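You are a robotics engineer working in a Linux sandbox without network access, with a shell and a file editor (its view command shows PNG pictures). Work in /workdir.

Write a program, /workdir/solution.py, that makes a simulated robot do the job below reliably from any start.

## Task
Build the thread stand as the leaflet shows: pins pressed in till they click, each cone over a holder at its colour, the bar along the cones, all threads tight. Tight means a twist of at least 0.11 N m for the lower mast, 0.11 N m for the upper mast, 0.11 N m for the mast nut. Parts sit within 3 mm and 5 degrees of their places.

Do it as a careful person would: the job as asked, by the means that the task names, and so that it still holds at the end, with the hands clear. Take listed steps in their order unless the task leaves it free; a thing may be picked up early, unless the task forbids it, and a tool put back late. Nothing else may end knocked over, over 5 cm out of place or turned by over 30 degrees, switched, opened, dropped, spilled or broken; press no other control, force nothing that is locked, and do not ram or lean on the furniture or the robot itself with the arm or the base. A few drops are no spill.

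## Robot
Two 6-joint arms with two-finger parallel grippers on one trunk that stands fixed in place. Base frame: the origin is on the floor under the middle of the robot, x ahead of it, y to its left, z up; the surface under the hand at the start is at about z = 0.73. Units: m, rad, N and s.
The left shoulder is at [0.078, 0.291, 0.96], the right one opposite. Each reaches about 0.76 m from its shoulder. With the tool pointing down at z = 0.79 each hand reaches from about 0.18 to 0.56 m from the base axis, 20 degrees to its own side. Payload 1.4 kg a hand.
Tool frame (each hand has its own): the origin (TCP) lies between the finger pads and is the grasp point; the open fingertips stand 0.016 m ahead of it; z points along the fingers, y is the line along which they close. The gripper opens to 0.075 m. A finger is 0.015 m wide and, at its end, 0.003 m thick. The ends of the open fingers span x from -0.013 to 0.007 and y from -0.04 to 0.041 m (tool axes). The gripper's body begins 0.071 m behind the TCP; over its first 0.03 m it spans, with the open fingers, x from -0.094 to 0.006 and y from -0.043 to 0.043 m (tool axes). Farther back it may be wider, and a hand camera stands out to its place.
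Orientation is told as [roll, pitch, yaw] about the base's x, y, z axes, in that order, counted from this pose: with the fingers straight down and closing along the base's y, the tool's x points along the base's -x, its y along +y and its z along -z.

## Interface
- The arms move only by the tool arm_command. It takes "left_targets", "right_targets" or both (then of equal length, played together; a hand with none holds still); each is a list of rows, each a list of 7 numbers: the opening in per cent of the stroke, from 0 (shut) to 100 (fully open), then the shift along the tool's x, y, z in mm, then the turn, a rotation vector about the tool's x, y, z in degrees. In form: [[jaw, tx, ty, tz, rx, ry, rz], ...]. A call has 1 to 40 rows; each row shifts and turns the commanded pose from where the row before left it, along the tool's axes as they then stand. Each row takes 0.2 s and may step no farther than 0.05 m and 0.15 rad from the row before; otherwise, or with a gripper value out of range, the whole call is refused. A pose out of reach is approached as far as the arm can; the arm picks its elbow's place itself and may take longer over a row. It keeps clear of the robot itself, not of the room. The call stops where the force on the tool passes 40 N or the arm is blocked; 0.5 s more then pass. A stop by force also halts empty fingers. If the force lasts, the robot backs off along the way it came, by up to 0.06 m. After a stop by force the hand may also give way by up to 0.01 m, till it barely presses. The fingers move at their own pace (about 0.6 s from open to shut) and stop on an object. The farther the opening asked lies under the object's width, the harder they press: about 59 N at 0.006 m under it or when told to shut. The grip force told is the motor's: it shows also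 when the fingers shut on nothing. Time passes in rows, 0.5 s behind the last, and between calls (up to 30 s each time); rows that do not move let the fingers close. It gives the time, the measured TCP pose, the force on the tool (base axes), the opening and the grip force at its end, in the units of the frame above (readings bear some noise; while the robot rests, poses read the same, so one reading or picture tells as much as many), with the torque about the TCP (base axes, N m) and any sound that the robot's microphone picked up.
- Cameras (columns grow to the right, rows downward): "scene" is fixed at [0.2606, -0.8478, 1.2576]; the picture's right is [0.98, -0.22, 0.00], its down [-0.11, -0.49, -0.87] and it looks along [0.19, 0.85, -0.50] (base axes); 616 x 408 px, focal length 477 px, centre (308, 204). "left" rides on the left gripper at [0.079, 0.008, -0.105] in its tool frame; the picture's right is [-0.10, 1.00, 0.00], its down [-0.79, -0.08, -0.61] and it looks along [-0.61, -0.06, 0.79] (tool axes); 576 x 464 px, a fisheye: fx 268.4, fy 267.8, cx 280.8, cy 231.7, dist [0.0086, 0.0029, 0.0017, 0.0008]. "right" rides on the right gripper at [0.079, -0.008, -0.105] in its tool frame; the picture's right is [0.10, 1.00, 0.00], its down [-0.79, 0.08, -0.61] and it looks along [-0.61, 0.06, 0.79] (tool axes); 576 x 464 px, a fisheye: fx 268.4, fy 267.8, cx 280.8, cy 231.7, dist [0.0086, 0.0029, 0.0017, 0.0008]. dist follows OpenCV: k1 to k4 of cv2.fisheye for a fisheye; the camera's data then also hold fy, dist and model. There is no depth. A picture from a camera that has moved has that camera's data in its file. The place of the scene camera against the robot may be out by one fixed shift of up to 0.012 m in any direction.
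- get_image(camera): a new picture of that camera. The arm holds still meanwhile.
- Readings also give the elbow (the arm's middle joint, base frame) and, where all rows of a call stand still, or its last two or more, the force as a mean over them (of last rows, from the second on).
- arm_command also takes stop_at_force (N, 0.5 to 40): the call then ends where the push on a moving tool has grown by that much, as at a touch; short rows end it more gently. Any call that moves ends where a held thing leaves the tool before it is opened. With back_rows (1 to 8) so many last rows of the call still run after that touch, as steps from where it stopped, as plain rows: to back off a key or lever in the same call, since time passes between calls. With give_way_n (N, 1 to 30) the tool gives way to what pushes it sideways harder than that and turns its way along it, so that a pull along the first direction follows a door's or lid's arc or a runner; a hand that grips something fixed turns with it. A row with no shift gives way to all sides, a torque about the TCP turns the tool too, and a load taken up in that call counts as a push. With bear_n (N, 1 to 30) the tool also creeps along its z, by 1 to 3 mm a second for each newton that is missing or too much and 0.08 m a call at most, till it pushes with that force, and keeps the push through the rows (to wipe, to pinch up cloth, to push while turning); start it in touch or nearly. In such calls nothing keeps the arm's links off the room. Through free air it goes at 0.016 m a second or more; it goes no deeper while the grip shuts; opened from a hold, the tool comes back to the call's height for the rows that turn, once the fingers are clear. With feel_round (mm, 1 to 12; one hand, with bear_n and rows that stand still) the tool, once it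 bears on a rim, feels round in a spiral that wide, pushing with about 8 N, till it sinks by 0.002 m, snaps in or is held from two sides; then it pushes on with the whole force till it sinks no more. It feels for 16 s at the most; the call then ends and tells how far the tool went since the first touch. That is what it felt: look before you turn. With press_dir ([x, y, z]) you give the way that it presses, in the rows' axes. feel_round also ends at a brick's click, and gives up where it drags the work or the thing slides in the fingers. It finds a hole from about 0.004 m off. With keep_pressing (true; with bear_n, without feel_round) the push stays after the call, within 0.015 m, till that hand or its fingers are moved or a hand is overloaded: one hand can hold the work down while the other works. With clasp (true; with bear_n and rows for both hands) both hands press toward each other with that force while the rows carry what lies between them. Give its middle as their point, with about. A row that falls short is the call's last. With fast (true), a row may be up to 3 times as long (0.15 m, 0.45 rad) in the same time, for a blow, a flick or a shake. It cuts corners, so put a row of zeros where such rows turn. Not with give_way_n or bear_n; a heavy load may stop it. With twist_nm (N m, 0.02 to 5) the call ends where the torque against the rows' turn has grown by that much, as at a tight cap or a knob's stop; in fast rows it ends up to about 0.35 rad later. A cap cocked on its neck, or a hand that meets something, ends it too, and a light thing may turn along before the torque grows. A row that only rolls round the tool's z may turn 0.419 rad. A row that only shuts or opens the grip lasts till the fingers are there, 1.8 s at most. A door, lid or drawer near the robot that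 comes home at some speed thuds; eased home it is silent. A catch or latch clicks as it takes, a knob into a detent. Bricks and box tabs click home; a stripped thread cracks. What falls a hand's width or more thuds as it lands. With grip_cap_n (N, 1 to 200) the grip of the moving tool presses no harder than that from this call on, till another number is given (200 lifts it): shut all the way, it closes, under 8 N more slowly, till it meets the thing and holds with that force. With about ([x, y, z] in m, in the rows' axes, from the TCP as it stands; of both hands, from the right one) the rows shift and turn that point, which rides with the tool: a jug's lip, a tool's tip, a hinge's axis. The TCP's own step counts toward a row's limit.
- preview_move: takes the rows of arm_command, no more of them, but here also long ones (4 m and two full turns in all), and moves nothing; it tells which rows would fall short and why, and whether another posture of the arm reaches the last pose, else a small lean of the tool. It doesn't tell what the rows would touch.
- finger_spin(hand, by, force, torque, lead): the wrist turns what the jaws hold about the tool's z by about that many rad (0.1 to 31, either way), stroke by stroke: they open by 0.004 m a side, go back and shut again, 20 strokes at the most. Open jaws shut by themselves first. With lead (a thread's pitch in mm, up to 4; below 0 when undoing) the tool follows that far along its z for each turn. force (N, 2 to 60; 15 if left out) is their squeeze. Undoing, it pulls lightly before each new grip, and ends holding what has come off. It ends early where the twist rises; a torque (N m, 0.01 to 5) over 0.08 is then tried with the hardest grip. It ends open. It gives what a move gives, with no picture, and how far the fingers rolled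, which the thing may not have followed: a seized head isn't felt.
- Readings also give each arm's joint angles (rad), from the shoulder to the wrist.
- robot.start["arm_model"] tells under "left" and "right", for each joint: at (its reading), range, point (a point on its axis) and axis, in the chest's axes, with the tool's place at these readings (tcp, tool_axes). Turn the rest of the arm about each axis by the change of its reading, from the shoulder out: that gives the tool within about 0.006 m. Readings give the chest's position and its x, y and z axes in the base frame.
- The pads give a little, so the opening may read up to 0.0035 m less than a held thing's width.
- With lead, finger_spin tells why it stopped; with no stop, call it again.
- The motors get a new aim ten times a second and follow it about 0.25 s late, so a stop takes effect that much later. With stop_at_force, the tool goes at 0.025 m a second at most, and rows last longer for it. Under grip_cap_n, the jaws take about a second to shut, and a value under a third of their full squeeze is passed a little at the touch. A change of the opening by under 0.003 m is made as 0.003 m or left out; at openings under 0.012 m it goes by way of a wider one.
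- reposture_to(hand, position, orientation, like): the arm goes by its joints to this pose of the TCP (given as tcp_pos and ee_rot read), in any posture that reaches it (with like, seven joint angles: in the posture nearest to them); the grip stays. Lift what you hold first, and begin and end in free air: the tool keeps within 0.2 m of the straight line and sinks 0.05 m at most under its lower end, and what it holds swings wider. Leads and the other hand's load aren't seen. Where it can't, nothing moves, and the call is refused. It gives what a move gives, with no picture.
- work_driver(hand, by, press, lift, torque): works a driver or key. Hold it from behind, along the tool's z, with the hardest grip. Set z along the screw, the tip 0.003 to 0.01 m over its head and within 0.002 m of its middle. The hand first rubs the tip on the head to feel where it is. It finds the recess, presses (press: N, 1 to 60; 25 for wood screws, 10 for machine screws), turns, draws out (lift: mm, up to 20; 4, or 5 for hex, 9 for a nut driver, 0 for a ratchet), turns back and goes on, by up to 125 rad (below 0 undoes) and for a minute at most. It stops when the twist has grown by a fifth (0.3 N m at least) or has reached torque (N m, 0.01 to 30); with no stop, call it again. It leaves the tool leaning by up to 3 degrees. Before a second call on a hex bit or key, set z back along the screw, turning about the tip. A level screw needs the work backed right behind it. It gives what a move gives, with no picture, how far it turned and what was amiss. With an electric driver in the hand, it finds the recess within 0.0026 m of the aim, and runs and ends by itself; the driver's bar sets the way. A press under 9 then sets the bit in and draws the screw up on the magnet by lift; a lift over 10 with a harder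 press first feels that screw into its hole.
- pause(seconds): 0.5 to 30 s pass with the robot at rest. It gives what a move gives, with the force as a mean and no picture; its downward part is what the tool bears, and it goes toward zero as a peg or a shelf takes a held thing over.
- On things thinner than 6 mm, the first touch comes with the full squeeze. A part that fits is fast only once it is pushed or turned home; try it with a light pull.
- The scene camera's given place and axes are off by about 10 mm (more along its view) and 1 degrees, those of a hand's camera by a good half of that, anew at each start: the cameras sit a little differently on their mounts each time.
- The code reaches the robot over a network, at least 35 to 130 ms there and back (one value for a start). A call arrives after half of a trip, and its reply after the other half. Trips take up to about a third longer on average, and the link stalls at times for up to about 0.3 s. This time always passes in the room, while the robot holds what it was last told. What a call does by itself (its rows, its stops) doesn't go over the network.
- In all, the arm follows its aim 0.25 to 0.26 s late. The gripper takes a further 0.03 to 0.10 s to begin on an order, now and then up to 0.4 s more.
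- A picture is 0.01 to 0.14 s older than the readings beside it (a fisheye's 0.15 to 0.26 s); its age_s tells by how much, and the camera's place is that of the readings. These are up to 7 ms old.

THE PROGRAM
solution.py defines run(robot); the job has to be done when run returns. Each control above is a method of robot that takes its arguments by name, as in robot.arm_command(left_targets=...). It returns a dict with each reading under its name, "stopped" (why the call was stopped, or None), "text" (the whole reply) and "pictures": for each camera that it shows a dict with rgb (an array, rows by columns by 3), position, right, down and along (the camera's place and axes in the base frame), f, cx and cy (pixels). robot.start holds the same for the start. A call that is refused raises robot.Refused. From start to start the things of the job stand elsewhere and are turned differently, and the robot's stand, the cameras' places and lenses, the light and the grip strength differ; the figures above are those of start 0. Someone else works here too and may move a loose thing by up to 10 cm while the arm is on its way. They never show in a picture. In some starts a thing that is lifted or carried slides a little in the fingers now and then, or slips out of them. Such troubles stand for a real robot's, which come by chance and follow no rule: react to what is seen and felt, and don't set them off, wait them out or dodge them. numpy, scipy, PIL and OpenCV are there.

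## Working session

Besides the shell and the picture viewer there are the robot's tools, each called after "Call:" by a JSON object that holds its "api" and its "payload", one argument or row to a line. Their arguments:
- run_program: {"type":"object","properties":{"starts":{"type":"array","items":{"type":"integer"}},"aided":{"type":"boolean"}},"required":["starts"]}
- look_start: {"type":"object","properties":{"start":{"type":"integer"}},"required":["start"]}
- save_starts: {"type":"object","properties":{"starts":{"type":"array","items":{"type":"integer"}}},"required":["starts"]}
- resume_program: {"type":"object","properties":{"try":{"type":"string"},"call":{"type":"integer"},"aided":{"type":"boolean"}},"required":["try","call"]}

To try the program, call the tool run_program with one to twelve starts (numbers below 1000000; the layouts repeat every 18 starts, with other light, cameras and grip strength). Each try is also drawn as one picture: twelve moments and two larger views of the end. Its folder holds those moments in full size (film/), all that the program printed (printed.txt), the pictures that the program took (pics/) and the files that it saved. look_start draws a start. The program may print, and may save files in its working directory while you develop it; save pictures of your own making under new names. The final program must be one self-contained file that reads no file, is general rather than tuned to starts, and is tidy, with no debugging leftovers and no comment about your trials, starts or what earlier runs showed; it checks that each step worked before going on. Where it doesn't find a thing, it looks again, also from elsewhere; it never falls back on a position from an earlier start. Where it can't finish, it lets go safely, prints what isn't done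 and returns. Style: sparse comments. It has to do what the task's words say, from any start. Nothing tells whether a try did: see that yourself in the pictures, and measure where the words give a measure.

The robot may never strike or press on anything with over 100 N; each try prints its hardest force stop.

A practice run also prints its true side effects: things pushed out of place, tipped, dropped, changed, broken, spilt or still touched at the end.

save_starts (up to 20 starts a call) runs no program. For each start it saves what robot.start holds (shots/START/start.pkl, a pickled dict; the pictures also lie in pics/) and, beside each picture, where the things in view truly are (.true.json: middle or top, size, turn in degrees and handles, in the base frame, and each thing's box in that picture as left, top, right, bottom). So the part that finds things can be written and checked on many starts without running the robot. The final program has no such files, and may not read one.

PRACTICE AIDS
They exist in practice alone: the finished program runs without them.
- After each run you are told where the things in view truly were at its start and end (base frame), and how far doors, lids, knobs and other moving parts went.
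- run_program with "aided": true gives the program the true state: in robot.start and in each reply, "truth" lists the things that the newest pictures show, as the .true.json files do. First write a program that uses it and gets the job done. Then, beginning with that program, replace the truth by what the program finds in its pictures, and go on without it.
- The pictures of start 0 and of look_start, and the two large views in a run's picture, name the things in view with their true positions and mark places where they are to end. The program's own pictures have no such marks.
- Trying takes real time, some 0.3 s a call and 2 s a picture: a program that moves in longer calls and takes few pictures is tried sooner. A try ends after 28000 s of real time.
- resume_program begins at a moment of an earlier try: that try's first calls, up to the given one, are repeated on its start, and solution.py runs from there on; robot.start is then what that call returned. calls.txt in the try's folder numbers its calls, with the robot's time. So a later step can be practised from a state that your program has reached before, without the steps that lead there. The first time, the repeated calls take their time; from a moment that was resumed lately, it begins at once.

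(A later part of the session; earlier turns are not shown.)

```bash
cd /workdir && cat src/20_shapes.py src/35_finding.py
```

```text
# ---------------------------------------------------------------- the parts
# An edge sample is a row: point, tangent, and the colour step from the right to the left of the tangent
# as a camera sees it (zero where it may be any step).

DARK, LIGHT, ANY = (-1, -1, -1), (1, 1, 1), (0, 0, 0)
COLOURS = ("brown", "blue", "black", "red")
LABEL_STEP = {"brown": (0.1, -0.5, -0.8), "blue": (-0.7, -0.1, 0.7), "black": DARK, "red": (0.3, -0.7, -0.65)}
PLATE, BOSS, MAST_JOINT, MAST_TOP, AXIS_Y = 0.019, 0.027, 0.137, 0.227, 0.007
STATIONS = (-0.145, -0.065, 0.065, 0.145)


def line(a, b, pitch, step=ANY):
    a, b = np.array(a, float), np.array(b, float)
    n = max(2, int(norm(b - a) / pitch))
    return np.c_[a + (np.arange(n)[:, None] + 0.5) / n * (b - a), np.tile(np.r_[unit(b - a), step], (n, 1))]


def ring(centre, r, n, step=ANY):
    a = (np.arange(n) + 0.5) * 2 * math.pi / n
    out = np.c_[np.cos(a), np.sin(a), 0 * a]
    return np.c_[centre + r * out, np.cross(UP, out), np.tile(step, (n, 1))]


def corners(x0, x1, y0, y1, z):
    return np.array([(x0, y0, z), (x1, y0, z), (x1, y1, z), (x0, y1, z)])


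def stance(shape, pitch):
    """A part's pose on the ground with its middle over the origin and its top tipped forward by pitch."""
    R = rotv([0, pitch, 0])
    return pose(R, -R @ shape.middle * LEVEL - (shape.skin @ R.T)[:, 2].min() * UP)


class Lathe:
    """A turned part, given by its outline as (radius, height) in mm, and the bores in its foot and its top."""

    def __init__(self, outline, step=ANY, bores=(0, 0), rims=()):
        self.outline, self.step, self.bores, self.rims = np.array(outline) / 1000, step, np.array(bores) / 1000, rims
        self.radius, self.height = self.outline.max(0)
        self.size = max(self.radius, self.height / 2)
        spans = [(a, b) for a, b in zip(self.outline, self.outline[1:]) if b[1] - a[1] > 0.002]
        self.solids, self.slices, balls = [], [], []
        for a, b in spans:
            cuts = np.linspace(a, b, int((b[1] - a[1]) / 0.03) + 2)
            for lo, hi in zip(cuts, cuts[1:]):
                self.solids.append((0, 0, 0, 0, max(lo[0], hi[0]), lo[1], hi[1]))
                self.slices.append(np.vstack([ring((0, 0, z), r, 12)[:, :3] for r, z in (lo, hi)]))
            for r, z in np.linspace(a, b, int((b[1] - a[1]) / 0.012) + 2):
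                rim = ring((0, 0, z), r - 0.004, 8)[:, :3] if r > 0.005 else [(0, 0, z)]
                balls += [(*p[:2], np.clip(z, 0.004, self.height - 0.004), 0.004) for p in rim]
        self.balls, self.core = np.array(balls), np.outer([0.3, 0.45, 0.6], self.height * UP)
        z = np.unique(np.r_[self.outline[:, 1], np.arange(0, self.height, 0.012)])
        self.skin = np.vstack([np.c_[side * self.radius_at(z), 0 * z, z] for side in (1, -1)])
        z = np.linspace(0.07, 0.93, 7) * self.height
        r = self.radius_at(z)
        self.middle = np.average(z, weights=r * r) * UP
        self.inner = np.vstack([np.c_[0 * z, side * np.maximum(r - 0.004, 0), z] for side in (-0.8, 0, 0.8)])
        self.outer = np.vstack([*(np.c_[0 * z, side * (r + 0.008), z] for side in (1, -1)),
                                np.outer([-0.01, self.height + 0.01] * 2, UP)])
        self.pitches = [[0.0], np.arange(57, 124, 3) * DEG] + [[math.pi]] * int(self.height < 2 * self.radius)

    def radius_at(self, z):
        return np.interp(z, self.outline[:, 1], self.outline[:, 0])

    def hides(self, X, eye):
        along = np.geomspace(0.0015, 0.12, 20)[:, None, None]
        P = X + along * (eye - X) / norm(eye - X, axis=1, keepdims=True)
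        r = np.interp(P[..., 2], self.outline[:, 1], self.outline[:, 0], left=0, right=0)
        return (np.hypot(P[..., 0], P[..., 1]) < r - 0.0002).any(0)

    def edges(self, eye):
        rho, phi = math.hypot(eye[0], eye[1]), math.atan2(eye[1], eye[0])
        found = []
        for (r0, z0), (r1, z1) in zip(self.outline, self.outline[1:]):
            if z1 - z0 < 0.004:
                continue
            c = (r0 + (r1 - r0) / (z1 - z0) * (eye[2] - z0)) / max(rho, 1e-6)
            for side in (1, -1) if abs(c) < 0.98 else ():
                a = phi + side * math.acos(c)
                ends = [(r * math.cos(a), r * math.sin(a), z) for r, z in ((r0, z0), (r1, z1))]
                found.append(line(*ends[::side], 0.003, self.step))
        for r, z in np.array(self.rims).reshape(-1, 2) / 1000:
            found.append(ring((0, 0, z), r, int(np.clip(r * 2000, 12, 36))))
        for r, z, side in zip(self.bores, (0, self.height), (-1, 1)):
            if r and side * (eye[2] - z) > 0.1 * rho:
                found.append(ring((0, 0, z), r, 16, side * np.array(DARK)))
        E = np.vstack(found)
        return E[~self.hides(E[:, :3], eye)]


class Block:
    """A box that stands on its frame's origin."""

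    def __init__(self, length, width, low, high):
        self.x, self.y, self.low, self.height = length / 2, width / 2, low, high
        self.radius = self.size = math.hypot(self.x, self.y)
        self.solids = [(0, 0, self.x, self.y, 0, 0, high)]
        cuts = np.linspace(-self.x, self.x, int(length / 0.04) + 2)
        self.slices = [np.vstack([corners(a, b, -self.y, self.y, z) for z in (low, high)])
                       for a, b in zip(cuts, cuts[1:])]
        r, self.core = high / 2, np.array([(share * self.x, 0, 0.7 * high) for share in (-0.7, -0.1, 0.1, 0.7)])
        self.balls = np.array([(x, y, r, r) for x in np.linspace(r - self.x, self.x - r, int(length / 0.015))
                               for y in (r - self.y, self.y - r)])

    def sides(self, eye):
        """The four top edges, and whether the side face under each is in view."""
        top = corners(-self.x, self.x, -self.y, self.y, self.height)
        seen = (eye[1] < -self.y, eye[0] > self.x, eye[1] > self.y, eye[0] < -self.x)
        return zip(top, np.roll(top, -1, 0), seen)


class Tinted(Block):
    """A yellow or wooden block, with holes along its top."""

    def __init__(self, length, width, height, holes=()):
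        super().__init__(length, width, 0, height)
        self.holes, self.middle, self.pitches = holes, height / 2 * UP, [np.arange(-30, 31, 2) * DEG]
        self.skin = np.outer(np.linspace(-self.x, self.x, 28), (1, 0, 0))
        self.inner = self.skin[1::2] + self.middle
        self.outer = np.vstack([*(self.inner + (0, side * (self.y + 0.009), 0) for side in (1, -1)),
                                np.outer((-1, 1) * 3, (self.x + 0.012, 0, 0)) + self.middle])

    def edges(self, eye):
        step, found = (0.5, 0.2, -0.8), []
        for a, b, seen in self.sides(eye):
            if eye[2] > self.height:
                found.append(line(a, b, 0.006, LIGHT if seen else step))
            elif seen:
                found.append(line(b, a, 0.006, step))
            if seen:
                found.append(line(a * (1, 1, 0), b * (1, 1, 0), 0.006, step))
        if eye[2] > self.height + 0.02:
            found += [ring((x, 0, self.height), r, 10, DARK) for x, r in self.holes]
        return np.vstack(found)


class Base(Block):
    def __init__(self):
        super().__init__(0.39, 0.11, 0.004, PLATE)
        self.solids += [(0, AXIS_Y, 0, 0, 0.013, 0, BOSS), (0, AXIS_Y, 0, 0, 0.004, 0, BOSS + 0.012)]
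        self.order, self.filled = None, set()

    def edges(self, eye):
        found = [line(a, b, 0.007, LIGHT if seen else DARK) for a, b, seen in self.sides(eye)]
        for k, x in enumerate(STATIONS):
            if k not in self.filled:
                found.append(ring((x, AXIS_Y, PLATE), 0.004, 12, DARK))
            label = corners(x - 0.025, x + 0.025, -0.051, -0.033, PLATE)
            step = LABEL_STEP[self.order[k]] if self.order else ANY
            found += [line(a, b, 0.004, step) for a, b in zip(label, np.roll(label, -1, 0))]
        return np.vstack(found)


PIN = Lathe([(3.2, 0), (3.9, 0.8), (3.9, 79.2), (3.2, 80)], rims=[(3.6, 0.4), (3.6, 79.6)])
LOWER = Lathe([(8.6, 0), (8.6, 110), (4, 110.1), (4, 122)], rims=[(8.6, 0), (8.4, 110), (3.7, 122)])
UPPER = Lathe([(8.6, 0), (8.6, 90), (4, 90.1), (4, 116)], rims=[(8.6, 0), (8.4, 90), (3.7, 116)])
HOLDER = Lathe([(22, 0), (21.5, 8), (15.5, 37)], LIGHT, bores=(4.6, 4.6), rims=[(22, 0), (15.5, 37)])
CONE = Lathe([(26, 0), (26, 8), (28.8, 9), (20.5, 93), (12.7, 99), (12, 110)], bores=(0, 9.5),
             rims=[(26, 0), (28.8, 9), (20.5, 93), (12.7, 99), (12, 110)])
NUT = Lathe([(13.7, 0), (13.7, 22)], DARK, bores=(4, 0), rims=[(13.7, 0), (13.5, 22)])
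BAR = Tinted(0.316, 0.018, 0.012, [(0, 0.0045)] + [(x, 0.0028) for x in STATIONS])
EDGEWISE = Tinted(0.316, 0.012, 0.018)
PIN_RACK = Tinted(0.18, 0.044, 0.028)
MAST_RACK = Tinted(0.11, 0.05, 0.014)

FAST = (PIN, LOWER, UPPER)
THREADED = {LOWER: 0.004, UPPER: 0.004, NUT: 0.008}
PITCH, TWIST = 0.00125, 0.28

# How a part is held: the grasp's height and its way back from the middle, the opening to come with, the width held.
Hold = namedtuple("Hold", "height back gape across")
HOLDS = {PIN: Hold(0.056, 0, 0.026, 0.008), LOWER: Hold(0.082, 0, 0.04, 0.018), UPPER: Hold(0.064, 0, 0.04, 0.018),
         HOLDER: Hold(0.022, 0, 0.066, 0.041), CONE: Hold(0.074, 0, 0.074, 0.047), NUT: Hold(0.0185, 0, 0.05, 0.028),
         BAR: Hold(0.0195, 0.04, 0.042, 0.018), EDGEWISE: Hold(0.024, 0.02, 0.03, 0.012)}

# Where parts go, in the leaflet's order: the foot's place in the base's frame, the height at which the part
# meets its mate, and the play there.
Seat = namedtuple("Seat", "x z entry play")
SEATS = {PIN: [Seat(x, PLATE - 0.012, PLATE, 0.0016) for x in STATIONS],
         LOWER: [Seat(0, BOSS, BOSS + 0.012, 0.0022)],
         UPPER: [Seat(0, MAST_JOINT, MAST_JOINT + 0.012, 0.0022)],
         HOLDER: [Seat(x, PLATE, PLATE + 0.068, 0.0018) for x in STATIONS],
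         CONE: [Seat(x, PLATE, PLATE + 0.068, 0.006) for x in STATIONS],
         BAR: [Seat(0, MAST_TOP, MAST_TOP + 0.026, 0.0014)],
         NUT: [Seat(0, MAST_TOP + 0.012, MAST_TOP + 0.026, 0.0022)]}

# What is on the table: name, shape, paint, number.
Kind = namedtuple("Kind", "name shape paint count")
KINDS = {kind.name: kind for kind in [
    *(Kind(f"{colour} thread cone", CONE, colour, 1) for colour in COLOURS),
    Kind("thread guide bar", BAR, "yellow", 1), Kind("pin block", PIN_RACK, "wood", 1),
    Kind("peg board", MAST_RACK, "wood", 1), Kind("lower mast", LOWER, "dark", 1),
    Kind("upper mast", UPPER, "steel", 1), Kind("spool pin", PIN, "steel", 4),
    Kind("cone holder", HOLDER, "cream", 4), Kind("mast nut", NUT, "dark", 1)]}
MAST_SLOTS = ("peg board", (-0.03, 0.03), 0.016)
SLOTS = {PIN: ("pin block", (-0.066, -0.022, 0.022, 0.066), 0.006), LOWER: MAST_SLOTS, UPPER: MAST_SLOTS}


class Thing:
    """Something at the pose T; seat is its pose in the base's frame once it is part of the stand."""

    def __init__(self, name, shape, T, seat=None):
        self.name, self.shape, self.T, self.seat, self.slot = name, shape, T, seat, None
        self.fallen, self.under = lean_of(T) > 0.05 or shape is EDGEWISE, []

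    @property
    def p(self):
        return self.T[:3, 3]

    @property
    def middle(self):
        return tf(self.T, self.shape.middle)

    def reversed(self, way):
        """The part end for end in its place, shifted by way along itself."""
        other = Thing(self.name, self.shape, self.T @ pose(DOWN, (self.shape.height + way) * UP))
        other.under = self.under
        return other

    def doubt(self, slack, height, lean, turn):
        """The covariance of its pose if it may have shifted on the table; how a fallen part lies is less sure."""
        if not self.fallen:
            return level_spread(self.T, slack, height, lean, turn)
        A = adjoint(shift(*self.shape.middle))
        return A @ level_spread(self.T, slack, 2 * height, 10 * lean, min(slack / self.shape.size, 0.2)) @ A.T


def attitude(thing):
    """The heading towards which a part is tipped, and by how much."""
    if isinstance(thing.shape, Lathe):
        return math.atan2(thing.T[1, 2], thing.T[0, 2]), lean_of(thing.T)
    return yaw_of(thing.T), -math.asin(thing.T[2, 0])


class Solids:
    """Distances from points to a set of things."""

    def __init__(self, things):
        rows = [(inv(t.T), s) for t in things for s in t.shape.solids]
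        self.frames = np.array([T[:3] for T, _ in rows])
        self.size = np.array([s for _, s in rows], float)

    def distance(self, X):
        P = (X @ self.frames[:, :, :3].reshape(-1, 3).T).reshape(X.shape[:-1] + (-1, 3)) + self.frames[:, :, 3]
        cx, cy, hx, hy, r, z0, z1 = self.size.T
        dx, dy = np.abs(P[..., 0] - cx) - hx, np.abs(P[..., 1] - cy) - hy
        side = np.hypot(np.maximum(dx, 0), np.maximum(dy, 0)) + np.minimum(np.maximum(dx, dy), 0) - r
        cap = np.maximum(z0 - P[..., 2], P[..., 2] - z1)
        return (np.hypot(np.maximum(side, 0), np.maximum(cap, 0)) + np.minimum(np.maximum(side, cap), 0)).min(-1)


# The finger in slices from its tip back: z, front x, back x, thickness.
FINGER = np.array([(16, 7, 2, 2.5), (8, 7, -7, 4.5), (0, 7, -13, 6), (-10, 7, -20, 8), (-25, 7, -33, 14),
                   (-40, 7, -52, 21), (-52, 7, -94, 25), (-71, 7, -94, 25)]) / 1000


def finger_slices(width):
    cuts = [[corners(back, front, side * width / 2, side * (width / 2 + thick), z)
             for z, front, back, thick in FINGER] for side in (1, -1)]
    body = [np.vstack([corners(-0.094, 0.008, y, y + 0.03, z) for z in (-0.062, -0.13)])
            for y in (-0.06, -0.03, 0, 0.03)]
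    return [np.vstack(pair) for side in cuts for pair in zip(side, side[1:])] + body


def hand_balls(width, camera):
    fingers = [(3, 13.5, 2.5), (3, 7, 3), (-4, 6, 3), (3, -2, 4), (-9, -3, 4), (1, -14, 5), (-16, -14, 5),
               (-1, -28, 8), (-26, -28, 8), (-5, -45, 12), (-27, -45, 12), (-50, -49, 12),
               (-6, -63, 13), (-32, -63, 13), (-57, -63, 13), (-82, -63, 13)]
    balls = [(x, side * (width * 500 + r), z, r) for x, z, r in fingers for side in (1, -1)]
    balls += [(x, y, -87, 17) for x in (-9, -44, -79) for y in (-30, 0, 30)]
    balls += [(-44, 0, -125, 42), (-44, 0, -165, 45), (20, 0, -122, 12), (50, 0, -118, 12)]
    return np.vstack([np.array(balls) / 1000, np.r_[tf(camera, (0, 0, -0.01)), 0.022]])




# ---------------------------------------------------------------- finding things
# A paint is a tint against the bare table (lightness, red over blue, green over both, as logarithms) and its scatter.

PAINTS = {"table": ((0, 0, 0), (0.1, 0.02, 0.012)), "plate": ((-0.47, -0.07, 0.02), (0.12, 0.025, 0.015)),
          "cream": ((0.15, 0.09, 0.005), (0.2, 0.022, 0.015)), "wood": ((-0.5, 0.46, 0.07), (0.25, 0.06, 0.02)),
          "yellow": ((-0.3, 1.25, 0.42), (0.3, 0.3, 0.12)), "steel": ((-0.32, 0.02, 0.005), (0.1, 0.03, 0.015)),
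          "dark": ((-1.2, 0.015, 0), (0.28, 0.04, 0.025)), "black": ((-1.85, -0.02, 0), (0.3, 0.07, 0.04)),
          "brown": ((-1.5, 0.6, -0.01), (0.3, 0.1, 0.04)), "blue": ((-1.0, -0.62, 0.01), (0.35, 0.1, 0.04)),
          "red": ((-1.5, 1.04, -0.57), (0.35, 0.15, 0.08))}
CELL = 0.004
CELLS = np.moveaxis(np.mgrid[0.12:0.82:CELL, -0.68:0.68:CELL], 0, -1)


def likeness(tints, paint):
    mean, scatter = np.float32(PAINTS[paint])
    return 1 / (1 + (np.square((tints - mean) / scatter).sum(-1) / 8) ** 2)


def evidence(views, X, paint, against="table", but=()):
    """For points: 1 where all views show this paint there, -1 where they show the other. Also how many views told."""
    total, count = np.zeros(X.shape[:-1]), np.zeros(X.shape[:-1])
    for view in views:
        uv = view.project(X)
        free = view.sample(view.depth(but), uv, cv2.INTER_NEAREST) > norm(X - view.T[:3, 3], axis=-1)
        tints = view.sample(view.tints(), uv)
        total += free * (likeness(tints, paint) - (likeness(tints, against) if against else 0))
        count += free
    return total / (count + 0.5), count


def cells_at(z):
    return np.dstack([CELLS, np.full(CELLS.shape[:2], TABLE + z)])


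def bare_table(views):
    """How surely each cell was seen to be bare table."""
    bare = [evidence([view], cells_at(0), "table", None)[0] for view in views]
    return np.float32(np.minimum(np.sum(bare, 0), 1))


def sweep(views, bare, paint, outline, z, yaws=(0.0,), allowed=True):
    """Places on the table where a flat cut through a thing, at the height z, would explain the colours seen."""
    seen = evidence(views, cells_at(z), paint)[0].astype(np.float32)
    filled, half = np.maximum(seen, 0) ** 2, int(norm(outline, axis=1).max() / CELL) + 10
    near = np.moveaxis(np.mgrid[-half:half + 1, -half:half + 1], 0, -1) * CELL
    sides = np.roll(outline, -1, 0) - outline
    normals = sides[:, ::-1] * (1, -1) / norm(sides, axis=1, keepdims=True)

    def outside(P):
        return (P @ normals.T - (outline * normals).sum(1)).max(-1)

    def mean(image, mask):
        return cv2.filter2D(image, -1, np.float32(mask / mask.sum()), borderType=cv2.BORDER_CONSTANT)

    scores = []
    for yaw in yaws:
        gap = outside(near @ rotv([0, 0, yaw])[:2, :2])
        score = mean(seen, gap < max(-0.002, gap.min() + 0.0025)) - 1.5 * mean(filled, (gap > 0.005) & (gap < 0.016))
        scores.append(score * np.minimum(2.5 * mean(bare, (gap > 0.008) & (gap < 0.035)), 1))
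    best, turn = np.where(allowed, np.max(scores, 0), -1), np.argmax(scores, 0)
    while best.max() > 0.15:
        cell = np.unravel_index(best.argmax(), best.shape)
        p, yaw = CELLS[cell], yaws[turn[cell]]
        for _ in range(2):
            own = outside((CELLS - p) @ rotv([0, 0, yaw])[:2, :2]) < 0.006
            weight = filled[own] + 1e-9
            p = np.average(CELLS[own], 0, weight)
            (xx, xy), (_, yy) = np.cov(CELLS[own].T, aweights=weight)
            yaw += wrap(math.atan2(2 * xy, xx - yy) / 2 - yaw, math.pi) * (len(yaws) > 1)
        yield float(best[cell]), flat(*p, yaw)
        best[outside((CELLS - CELLS[cell]) @ rotv([0, 0, yaw])[:2, :2]) < 0.02] = -1


def standing(views, bare, shape, paint, allowed=True, foot=0.0):
    if isinstance(shape, Lathe):
        z, yaws = 0.45 * shape.height, (0.0,)
        outline = ring((0, 0, 0), shape.radius_at(z), 12)
    else:
        z, yaws = shape.height - 0.004 * (paint != "plate"), np.arange(45) * 4 * DEG
        outline = corners(-shape.x, shape.x, -shape.y, shape.y, 0)
    for score, T in sweep(views, bare, paint, outline[:, :2], foot + z, yaws, allowed):
        yield score, raised(T, foot)


def confirm(views, thing, slack):
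    """Fits a thing's edges in the views that show most of it. Gives the mean score, the pose and the merit."""
    sizes = [(len(s.E) * s.share / norm(v.T[:3, 3] - thing.p), k) for k, v in enumerate(views)
             for s in [Sight(v, v.depth([thing, *thing.under]), thing.shape, thing.T)] if s.share > 0.4]
    best = [views[k] for _, k in sorted(sizes, reverse=True)[:3 + thing.fallen]]
    if not best:
        return 0.0, thing.T, -np.inf
    turn = slack / max(norm(thing.shape.balls[:, :3] @ thing.T[:2, :3].T, axis=1).max(), 0.05)
    T = Fit(best, [thing], thing.T, thing.doubt(slack, 0.0005, 0.002, turn)).T
    cov = level_spread(T, 0.001, 0.0005, 0.002, 0.005)
    fits = [Fit([v], [thing], T, cov + camera_doubt(v, T, 0.001, 0.002), False) for v in best]
    return float(np.mean([fit.score for fit in fits])), T, float(np.mean([fit.merit for fit in fits]))


def relief(things):
    """The height of what stands on each cell."""
    top = np.zeros(CELLS.shape[:2], np.float32)
    for X in sorted((tf(t.T, X) for t in things for X in t.shape.slices), key=lambda X: X[:, 2].max()):
        outline = np.int32(np.round((X[:, 1::-1] - CELLS[0, 0, ::-1]) / CELL))
        cv2.fillConvexPoly(top, cv2.convexHull(outline), X[:, 2].max() - TABLE)
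    return top


def lookup(grid, X):
    index = np.int32(np.round((X - np.r_[CELLS[0, 0], TABLE + CELL / 2][:X.shape[-1]]) / CELL))
    return grid[tuple(np.clip(index[..., k], 0, n - 1) for k, n in enumerate(grid.shape))]


def signs(view, paint):
    """How much each pixel speaks for a paint; steel mirrors its surroundings and shows mostly by its contrast."""
    tints = view.tints()
    shown = likeness(tints, paint) - np.maximum(likeness(tints, "table"), likeness(tints, "plate"))
    if paint == "steel":
        contrast = cv2.GaussianBlur(np.hypot(*np.gradient(tints[..., 0])), (0, 0), 1.2) ** 2
        shown = np.maximum(shown / 2, 2 * contrast / (contrast + 0.04 ** 2) - 1)
        shown = (shown + cv2.morphologyEx(shown, cv2.MORPH_CLOSE, cv2.getStructuringElement(cv2.MORPH_ELLIPSE, (11, 11)))) / 2
    return shown


def volume(views, paint, base):
    """The evidence for a paint in each cell of the space over the table."""
    X = np.float32(np.stack([cells_at(z) for z in np.arange(CELL / 2, 0.15, CELL)], 2))
    total, count = np.zeros((2, *X.shape[:3]), np.float32)
    for view in views:
        depths = view.depth(), view.depth([base])
        shown = np.minimum(signs(view, paint), np.where(depths[1] < 9, 0.2 if paint == "steel" else 1, 1)).astype(np.float32)
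        for k in range(X.shape[2]):
            uv, distance = view.project(X[:, :, k]), norm(X[:, :, k] - view.T[:3, 3], axis=-1)
            weight = (view.sample(depths[k * CELL > PLATE], uv, cv2.INTER_NEAREST) > distance) * (0.3 / distance) ** 2
            total[:, :, k] += weight * view.sample(shown, uv)
            count[:, :, k] += weight
    return total / (count + 0.5)


def resting(seen, top, known, shape):
    """The likeliest poses of a part that has come to rest anyhow: on the table, on other things or across them."""
    every = 1 + int(shape.radius > 0.02)
    known = cv2.GaussianBlur(known, (0, 0), 0.025 / CELL)
    likely = seen.max(-1) * np.minimum(2.5 * known, 1)
    cells = CELLS[::every, ::every].reshape(-1, 2)[np.argsort(-likely[::every, ::every], axis=None)[:2500 // every ** 2]]
    for pitches in shape.pitches:
        R = np.array([rotv([0, pitch, 0]) for pitch in pitches])
        skin, found = (shape.skin - shape.middle) @ R.transpose(0, 2, 1), []
        for yaw in np.arange(0, 360, 4 if len(pitches) > 1 else 90) * DEG:
            turn = rotv([0, 0, yaw])
            heights = (lookup(top, cells[:, None, None] + skin[..., :1] * turn[:2, 0]) - skin[..., 2]).max(-1)
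            middle, A = np.c_[cells, TABLE + heights.min(1)], turn @ R[heights.argmin(1)]
            inner, outer = (lookup(seen, middle[:, None] + (X - shape.middle) @ A.transpose(0, 2, 1))
                            for X in (shape.inner, shape.outer))
            score = (inner.mean(1) - np.maximum(outer, 0).mean(1)) * np.minimum(2.5 * lookup(known, cells), 1)
            found += [(score[k], pose(A[k], middle[k] - A[k] @ shape.middle)) for k in np.argsort(-score)[:40]]
        kept = []
        for score, T in sorted(found, key=lambda f: -f[0]):
            if score < 0.12 or len(kept) == (10 if len(pitches) > 1 else 4):
                break
            if not any(norm(tf(T - other, shape.middle)) < 0.015 + 0.25 * shape.size
                       and np.trace(T[:3, :3].T @ other[:3, :3]) > (2 if len(pitches) > 1 else -2) for other in kept):
                kept.append(T)
                yield score, T


def label_order(sightings):
    """The colours of the base's labels, from views of it and its pose in each."""
    cost = np.zeros((4, 4))
    for view, T in sightings:
        depth = view.depth()
        for k, x in enumerate(STATIONS):
            X = tf(T, np.mgrid[x - 0.022:x + 0.0221:0.002, -0.048:-0.0359:0.002, PLATE:1].reshape(3, -1).T)
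            uv = view.project(X)
            if np.all(view.sample(depth, uv, cv2.INTER_NEAREST) > norm(X - view.T[:3, 3], axis=1) - 0.04):
                tints = view.sample(view.tints(), uv)
                hue = tints[tints[:, 0] < np.median(tints[:, 0])].mean(0)[1:]
                cost[k] += [norm((hue - 0.7 * np.array(PAINTS[c][0][1:])) * (1, 2)) for c in COLOURS]
        view.forget()
    return tuple(COLOURS[c] for c in min(itertools.permutations(range(4)), key=lambda order: cost[range(4), order].sum()))
```

```bash
cd /workdir && cat dev/aid.py dev/e22.py dev/res.sh dev/rep.py dev/fall.py dev/fall2.sh dev/dry2.sh dev/ed.py dev/show.py
```

```text
import pickle, os, time, sys
np.set_printoptions(precision=2,suppress=True,linewidth=200)
MM=np.r_[[1e3]*3,[1/DEG]*3]
class Proxy:
    """counts calls, keeps the truth"""
    def __init__(s,robot,n=0): s.r=robot; s.n=n; s.start=robot.start; s.Refused=robot.Refused; s.truth=robot.start.get('truth',[]); s.last=None; s.known={}
    def __getattr__(s,k):
        f=getattr(s.r,k)
        def g(**kw):
            s.n+=1; d=f(**kw); s.last=d
            with open('log.txt','a') as fh: fh.write(f"#{s.n} {k} "+str({a:(b if not a.endswith('targets') else len(b)) for a,b in kw.items()})+' '+(extra(d['text']) if k!='get_image' else '')+'\n')
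            if (d.get('stopped') and 'torque grew' not in d['text']) or 'out of reach' in d['text']: print('#',s.n,extra(d['text'])[:260])
            if d.get('pictures'):
                s.truth=d.get('truth',[]); names={t['name'] for t in s.truth}
                s.known.update({(t['name'],tuple(t['centre'])):t for t in s.truth})
            if 'heard' in d['text'] and 'snap' not in d['text']: print('#',s.n,extra(d['text'])[:260])
            return d
        return g
def extra(text):
    keep=[l for l in text.split('\n') if not l.startswith(('left_','right_','chest','clock','left joints','right joints','stops so far'))]
    return ' | '.join(keep)
SH={'spool pin':PIN,'lower mast':LOWER,'upper mast':UPPER,'cone holder':HOLDER,'thread guide bar':BAR}
def truth_things(start):
    import json
    out=[]
    for t in start:
        n=t['name']; sh=CONE if 'thread cone' in n else Base() if 'base' in n else SH.get(n)
        if sh is None: continue
        out.append(Thing(n,sh,flat(*t['centre'][:2],t['yaw']*DEG,t['foot_top_z'][0])))
    return out
def aided_world(w,layout=None):
    w.things=truth_things(layout or w.robot.start['truth'])
    w.base=[t for t in w.things if 'base' in t.name][0]; w.base.shape.order=COLOURS
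    P=np.array([t.p for t in w.things if t.shape is PIN]); d=P[P[:,1].argmax()]-P[P[:,1].argmin()]
    w.things.append(Thing('pin rack',PIN_RACK,flat(*P.mean(0)[:2],math.atan2(d[1],d[0]))))
    P=np.array([t.p for t in w.things if t.shape in(LOWER,UPPER)]); d=P[1]-P[0]
    w.things.append(Thing('mast rack',MAST_RACK,flat(*P.mean(0)[:2],math.atan2(d[1],d[0]))))
    w.things.append(Thing('leaflet',Block(.1,.3,0,.22),flat(w.base.p[0]+.22,w.base.p[1]+.02)))
def regauge(w,B0):
    G=w.base.T@inv(B0); w.gauge=G
    for t in w.things:
        if t is not w.base: t.T=G@t.T
def overlay(view,items,name,scale=3,crop=None):
    im=cv2.resize(np.clip(view.img*1.3,0,255).astype(np.uint8)[...,::-1],None,fx=scale,fy=scale,interpolation=cv2.INTER_CUBIC)
    for k,s in enumerate(items):
        for u,v in s.uv: cv2.circle(im,(int((u+.5)*scale),int((v+.5)*scale)),1,[(0,255,0),(0,0,255),(255,0,255),(0,255,255)][k%4],-1)
    if crop is not None:
        u,v=view.project(np.array(crop)); u=int(np.clip(u*scale,288,im.shape[1]-288)); v=int(np.clip(v*scale,232,im.shape[0]-232)); im=im[v-232:v+232,u-288:u+288]
    cv2.imwrite(name,im)
def checkpoint(w,name):
    r=w.robot; w.robot=None
    for a in w.arms: a.robot=None
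    ims=[]
    class P(pickle.Pickler):
        def persistent_id(s,o):
            if isinstance(o,(Lathe,Tinted)):
                for k,v in globals().items():
                    if v is o: return 'G'+k
            if isinstance(o,np.ndarray) and o.size>100000 and o.dtype!=np.uint8: return 'N'
            if isinstance(o,type) and o.__name__ in globals() and globals()[o.__name__] is o and o.__module__==Thing.__module__: return 'G'+o.__name__
    with open(name+'.ck','wb') as f: P(f).dump((w.__dict__,r.n))
    w.robot=r
    for a in w.arms: a.robot=r
    print('checkpoint',name,'call',r.n,'real %.0f cpu %.0f'%(time.time()-T00,time.process_time()))
def restore(robot,path,cls):
    class U(pickle.Unpickler):
        def persistent_load(s,i): return None if i=='N' else globals()[i[1:]]
    d,n=U(open(path,'rb')).load(); w=cls.__new__(cls); w.__dict__.update(d); w.robot=Proxy(robot,n)
    for a in w.arms: a.robot=w.robot
    for v in [s.view for s in w.sightings]+w.earlier: revive(v)
    return w
def true_of(w,name,near):
    L=[t for t in w.robot.truth if t['name']==name]
    if not L: return None
    return min(L,key=lambda t:norm(np.array(t['centre'])-near))
def st(a,tag): print(tag,'#',a.robot.n,a.T[:3,3]*1e3,'F',a.force,'w %.1f %.0f'%(a.width*1e3,a.squeeze),extra(a.text)[:200] if not a.stopped else '')

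T00=time.time(); OVER=True
def fmt(x):
    if isinstance(x,(float,np.floating)): return '%.2f'%x
    return str(x)
def dev_note(w,*a): print('  #%d'%w.robot.n,*map(fmt,a))
def dev_fit(w,tag,thing,view,fit):
    tr=[t for t in w.robot.truth if t['name']==thing.name]
    tr=min(tr,key=lambda t:norm(np.array(t['centre'])-thing.p)) if tr else None
    print('  #%d'%w.robot.n,tag,thing.name,untwist(inv(thing.T)@fit.T)*MM,'score %.2f n %d share %.2f'%(fit.score,fit.count,fit.share),tr and (tr['centre'][:2],tr['foot_top_z'][0],tr['yaw'],tr['tilt']) or '')
    if OVER:
        os.makedirs('o',exist_ok=True); overlay(view,fit.sights(fit.T),'o/%03d_%s.jpg'%(w.robot.n,tag.split()[0]),2)
def hull_of(things):
    P=np.vstack([tf(t.T,t.shape.balls[:,:3])[:,:2] for t in things]); return cv2.convexHull(P.astype(np.float32))
def dev_steps(w,first=0,last=99):
    for k,step in enumerate(w.steps()):
        if first<=k<=last:
            dev_mark(w,f's{k}',step[0]); w.persist(w.mount,*step)
def dev_mark(w,name,*a):
    print('\nMARK',name,*a,'t=%.0f'%(w.robot.last or {}).get('clock',0),end=' ')
    S=w.sightings
    if name[0]=='s': w.sightings=[]
    checkpoint(w,name); w.sightings=S
def dev_trouble(w):
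    import traceback
    print('   at',' < '.join('%s:%d'%(f.name,f.lineno) for f in traceback.extract_tb(sys.exc_info()[2])[::-1]),'#',w.robot.n)
    w.robot.get_image(camera='scene')
    print('   truth',[(t['name'],t['centre'],t['tilt']) for t in w.robot.truth if t['tilt']>2])
    S=w.sightings; w.sightings=[] if w.ground is not None else S; checkpoint(w,'t%d'%w.robot.n); w.sightings=S
def revive(v):
    rows, cols = np.indices(v.rgb.shape[:2])
    v.inside = np.hypot(cols - v.c[0], rows - v.c[1]) < 280
    v.inside[:3] = v.inside[-3:] = v.inside[:, :3] = v.inside[:, -3:] = False
    gain = 170 / max(np.percentile(v.rgb[v.inside], 90), 30)
    v.img = cv2.GaussianBlur(v.rgb.astype(np.float32) * np.float32(gain), (0, 0), 0.6); v.slopes={}; v.tinted=None
def dump(obj,name):
    class P(pickle.Pickler):
        def persistent_id(s,o):
            if isinstance(o,(Lathe,Tinted)):
                for k,v in globals().items():
                    if v is o: return 'G'+k
            if isinstance(o,Proxy) or isinstance(o,np.ndarray) and o.size>100000 and o.dtype!=np.uint8: return 'N'
            if isinstance(o,type) and o.__name__ in globals() and globals()[o.__name__] is o and o.__module__==Thing.__module__: return 'G'+o.__name__
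    with open(name,'wb') as f: P(f).dump(obj)
def undump(path):
    class U(pickle.Unpickler):
        def persistent_load(s,i): return None if i=='N' else globals()[i[1:]]
    return U(open(path,'rb')).load()
def dev_found(w,thing,score):
    tr=[t for t in getattr(w.robot,'known',{}).values() if t['name']==thing.name]
    e=min([norm(np.array(t['centre'][:2])-thing.p[:2]) for t in tr]+[9.999])
    print('   ',thing.name[:9],'%.2f'%score,thing.p*1e3//1,'%.0f'%(e*1e3),end=';')
import builtins
class Quiet:
    """keeps the tool's reply short: everything goes to log.out"""
    f=None
def print(*a,**k):
    if Quiet.f is None: Quiet.f=open('out.txt','a') if LIVE else sys.stdout
    builtins.print(*a,**{**k,"file":Quiet.f,"flush":True})
    if LIVE and a and str(a[0]).startswith(('Trouble','Giving','Not fit','The thread','The hands')): builtins.print(*a)
LIVE=sys.argv[0].endswith(('solution.py','robot_link.py'))

def dev_lag(a,path,commands,way,ran,learn):
    load=a.cal.terms(a.q,0)[[1,2,3],[6,7,8]]
    with open('lag.pk','ab') as f: pickle.dump(dict(n=a.robot.n,arm=a.name,q0=path[0],goal=path[-1],q=a.q,cmd=commands[-1],way=way,ran=ran,learn=learn,load=load,held=a.held and a.held.name,lag=a.lag.copy(),F=a.force,rows=len(commands),by=sys._getframe(2).f_code.co_name,p=a.T[:3,3]),f)
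class Dropper(Builder):
    def offer(w,arm,seat):
        k=w.steps().index(w.pending)
        if k in w.drops:
            w.drops.remove(k); thing=arm.held; goal=seated(w.base.T,seat); rise=hover(thing.shape,seat)
            h=w.placing(arm,thing,arm.grip,goal,rise)[1]
            if h is not None:
                q=arm.solve(hand_pose(arm.grip,goal[:3,3]+rise*UP,h)); w.rest(w.other(arm),q)
                path=arm.steps(w.room(arm).route(q),.025); poses=arm.rows_to(arm.lead(path)[0]); n=min(int(w.rng.integers(4,11)),len(poses)-4)
                arm.held=None; poses=poses[:n+3]; o=min(HOLDS[thing.shape].across+.012,.075)
                arm.play(poses,[0.]*n+[o]*(len(poses)-n)); w.robot.pause(seconds=1); arm.set_jaw(0)
                print('DROP',thing.name,'row',n,'of',len(path),'hand',arm.T[:3,3]); raise Slip(thing)
        return super().offer(arm,seat)
def start_no(): return int(os.getcwd().split('start')[-1])
def run(robot):
    w=Dropper(Proxy(robot)); s=start_no(); w.rng=np.random.default_rng(s)
    w.drops={0,4,7,11,14} if s%2 else {1,5,8,12,15}
    print('Not fitted',w.build())
#!/bin/bash
# res.sh checkpoint [python lines run before going on]: builds a solution that goes on from a checkpoint
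cd /workdir; cat > dev/res.py <<EOF
def run(robot):
    w=restore(robot,'/workdir/$1',Dropper); w.drops=getattr(w,'drops',set()); w.rng=getattr(w,'rng',np.random.default_rng(0)); last=99
    $2
    first=['$1'.split('/')[-1][0]=='t']
    def mount(*a):
        if first.pop() if first else 0: raise Trouble('resumed')
        w.mount(*a)
    for k,step in enumerate(w.steps()):
        place=seated(np.eye(4),step[1])
        if k<=last and not any(t.name==step[0] and t.seat is not None and np.allclose(t.seat,place) for t in w.things):
            dev_mark(w,f's{k}',step[0]); w.persist(mount,*step)
    w.finish()
EOF
python3 dev/build.py aid.py e22.py res.py
"""short report of runs: python3 dev/rep.py 036"""
import sys,glob,re,collections
for d in sorted(sum((glob.glob(f'/workdir/runs/{a}*') for a in sys.argv[1:]),[])):
    L=open(d+'/out.txt').read().split('\n'); stage='-'; pecks=collections.OrderedDict(); out=[]; low=[]; left=[]; turns=[]; press=[]
    for l in L:
        if l.startswith('MARK'): stage=l.split()[1]
        if ' peck ' in l: pecks[stage]=pecks.get(stage,0)+1
        if l.startswith(('Trouble','Giving','Not fit','The hands')) or l.startswith('# '): out.append(stage+' '+l[:170])
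        m=re.search(r"missing (\[.*\])",l)
        if m and m.group(1)!='[]': out.append(stage+' missing '+m.group(1)[:100])
        m=re.search(r"#(\d+) (sight|held|left|side|again) .*?([a-z]+) \[[^\]]*\] score ([\d.]+)",l)
        if m and float(m.group(4))<(.36 if m.group(2)!='held' else .3): low.append('%s:%s-%s%s'%(m.group(1),m.group(2),m.group(3),m.group(4)[1:]))
        m=re.search(r"stroke ([-\d.]+) ([\d.]+) False",l)
        if m: turns.append(stage+':'+m.group(2))
        m=re.search(r" press (\d+)",l)
        if m and int(m.group(1))>14: press.append(stage+':'+m.group(1))
    print(d.split('/')[-1],'pecks',{k:v for k,v in pecks.items() if v>1},'aside',sum(' aside ' in l for l in L),'stops',*turns,'press',*press)
    if low: print('   low',*low)
    for o in out[:14]: print('   ',o)
"""single drops in dry runs: python3 dev/fall.py first last stages [reps]"""
__name__='x'; exec(open('/workdir/dev/dry.py').read())
import copy
Lathe.__deepcopy__=Tinted.__deepcopy__=lambda s,m:s
def ready(seed):
    w=setup(seed,0); w.robot=None
    for a in w.arms: a.robot=None
    w.get_bearings(); w.draw_in(); w.take_stock(); w.look_ahead(); return w
def skip(w,step):
    name,seat=step; t=w.loose(name)[0]; t.seat=seated(np.eye(4),seat); w.move_base(w.base.T)
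def trial(w0,k,rep,seed):
    w=copy.deepcopy(w0); steps=w.steps(); w.rng=np.random.default_rng(seed*1000+k*20+rep); w.flags,w.asides,w.drops,w.offers,w.stage=[],[],{1},0,'s%d'%k
    for s in steps[:k]: skip(w,s)
    t0=time.process_time()
    try: w.persist(w.mount,*steps[k]); ok=True
    except Trouble: ok=False
    fl=[f for f in w.flags if 'slipped' not in f]
    if not ok or fl or VERB:
        print(seed,k,rep,'ok' if ok else 'FAIL','%.0fs'%(time.process_time()-t0),w.asides,*['\n      '+f for f in fl[:2]],flush=True)
        if w.pics: cv2.imwrite(f'/workdir/v/fall{seed}_{k}_{rep}.png',np.hstack([w.pics[-1],draw(w.things,f'{seed} {k} {rep}',w.ground)]))
    return ok,w.asides.count('lay'),time.process_time()-t0
stats={}
for seed in range(int(sys.argv[1]),int(sys.argv[2])):
    w0=ready(seed)
    for k in map(int,sys.argv[3].split(',')):
        for rep in ([int(x) for x in sys.argv[4].split(',')] if len(sys.argv)>4 else [0]): stats.setdefault(k,[]).append(trial(w0,k,rep,seed))
for k,v in stats.items(): v=np.array(v); print('stage',k,'ok %d/%d lays %.1f time %.0f'%(v[:,0].sum(),len(v),v[:,1].mean(),v[:,2].mean()))
#!/bin/bash
m=$(( ($1+$2)/2 )); cd /workdir
timeout ${T:-560} python3 dev/fall.py $1 $m $3 $4 > /tmp/d1.txt 2>&1 &
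timeout ${T:-560} python3 dev/fall.py $m $2 $3 $4 > /tmp/d2.txt 2>&1; wait; cat /tmp/d1.txt /tmp/d2.txt | sed "s/'//g"
#!/bin/bash
# dry2.sh first last level
m=$(( ($1+$2)/2 )); cd /workdir
timeout ${T:-540} python3 dev/dry.py $1 $m $3 > /tmp/d1.txt 2>&1 &
timeout ${T:-540} python3 dev/dry.py $m $2 $3 > /tmp/d2.txt 2>&1; wait; cat /tmp/d1.txt /tmp/d2.txt | sed "s/'//g; s/rows [0-9]* aside//"
def sub(path,a,b):
    path='/workdir/'+path; s=open(path).read(); assert s.count(a)>=1,(path,a); open(path,'w').write(s.replace(a,b,1))
def between(path,a,b,new):
    path='/workdir/'+path; s=open(path).read(); i=s.index(a); j=s.index(b,i+1) if b else len(s); open(path,'w').write(s[:i]+new+s[j:])
import sys, cv2, numpy as np, glob
# show.py out cols scale files...
out=sys.argv[1]; cols=int(sys.argv[2]); sc=float(sys.argv[3]); ims=[]
for f in sys.argv[4:]:
    im=cv2.imread(f); c=np.zeros((464,616 if any('scene' in g or 'film' in g for g in sys.argv[4:]) else 576,3),np.uint8)
    if im.shape[0]>c.shape[0] or im.shape[1]>c.shape[1]:
        k=min(c.shape[0]/im.shape[0],c.shape[1]/im.shape[1]); im=cv2.resize(im,None,fx=k,fy=k,interpolation=cv2.INTER_AREA)
    c[:im.shape[0],:im.shape[1]]=im[:c.shape[0],:c.shape[1]]
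    c=cv2.resize(c,None,fx=sc,fy=sc,interpolation=cv2.INTER_CUBIC if sc>1 else cv2.INTER_AREA)
    cv2.putText(c,f.split('/')[-1][:-4],(5,16),0,.5,(0,255,255),1); ims.append(c)
while len(ims)%cols: ims.append(ims[0]*0)
cv2.imwrite(out,np.vstack([np.hstack(ims[i:i+cols]) for i in range(0,len(ims),cols)]))
```

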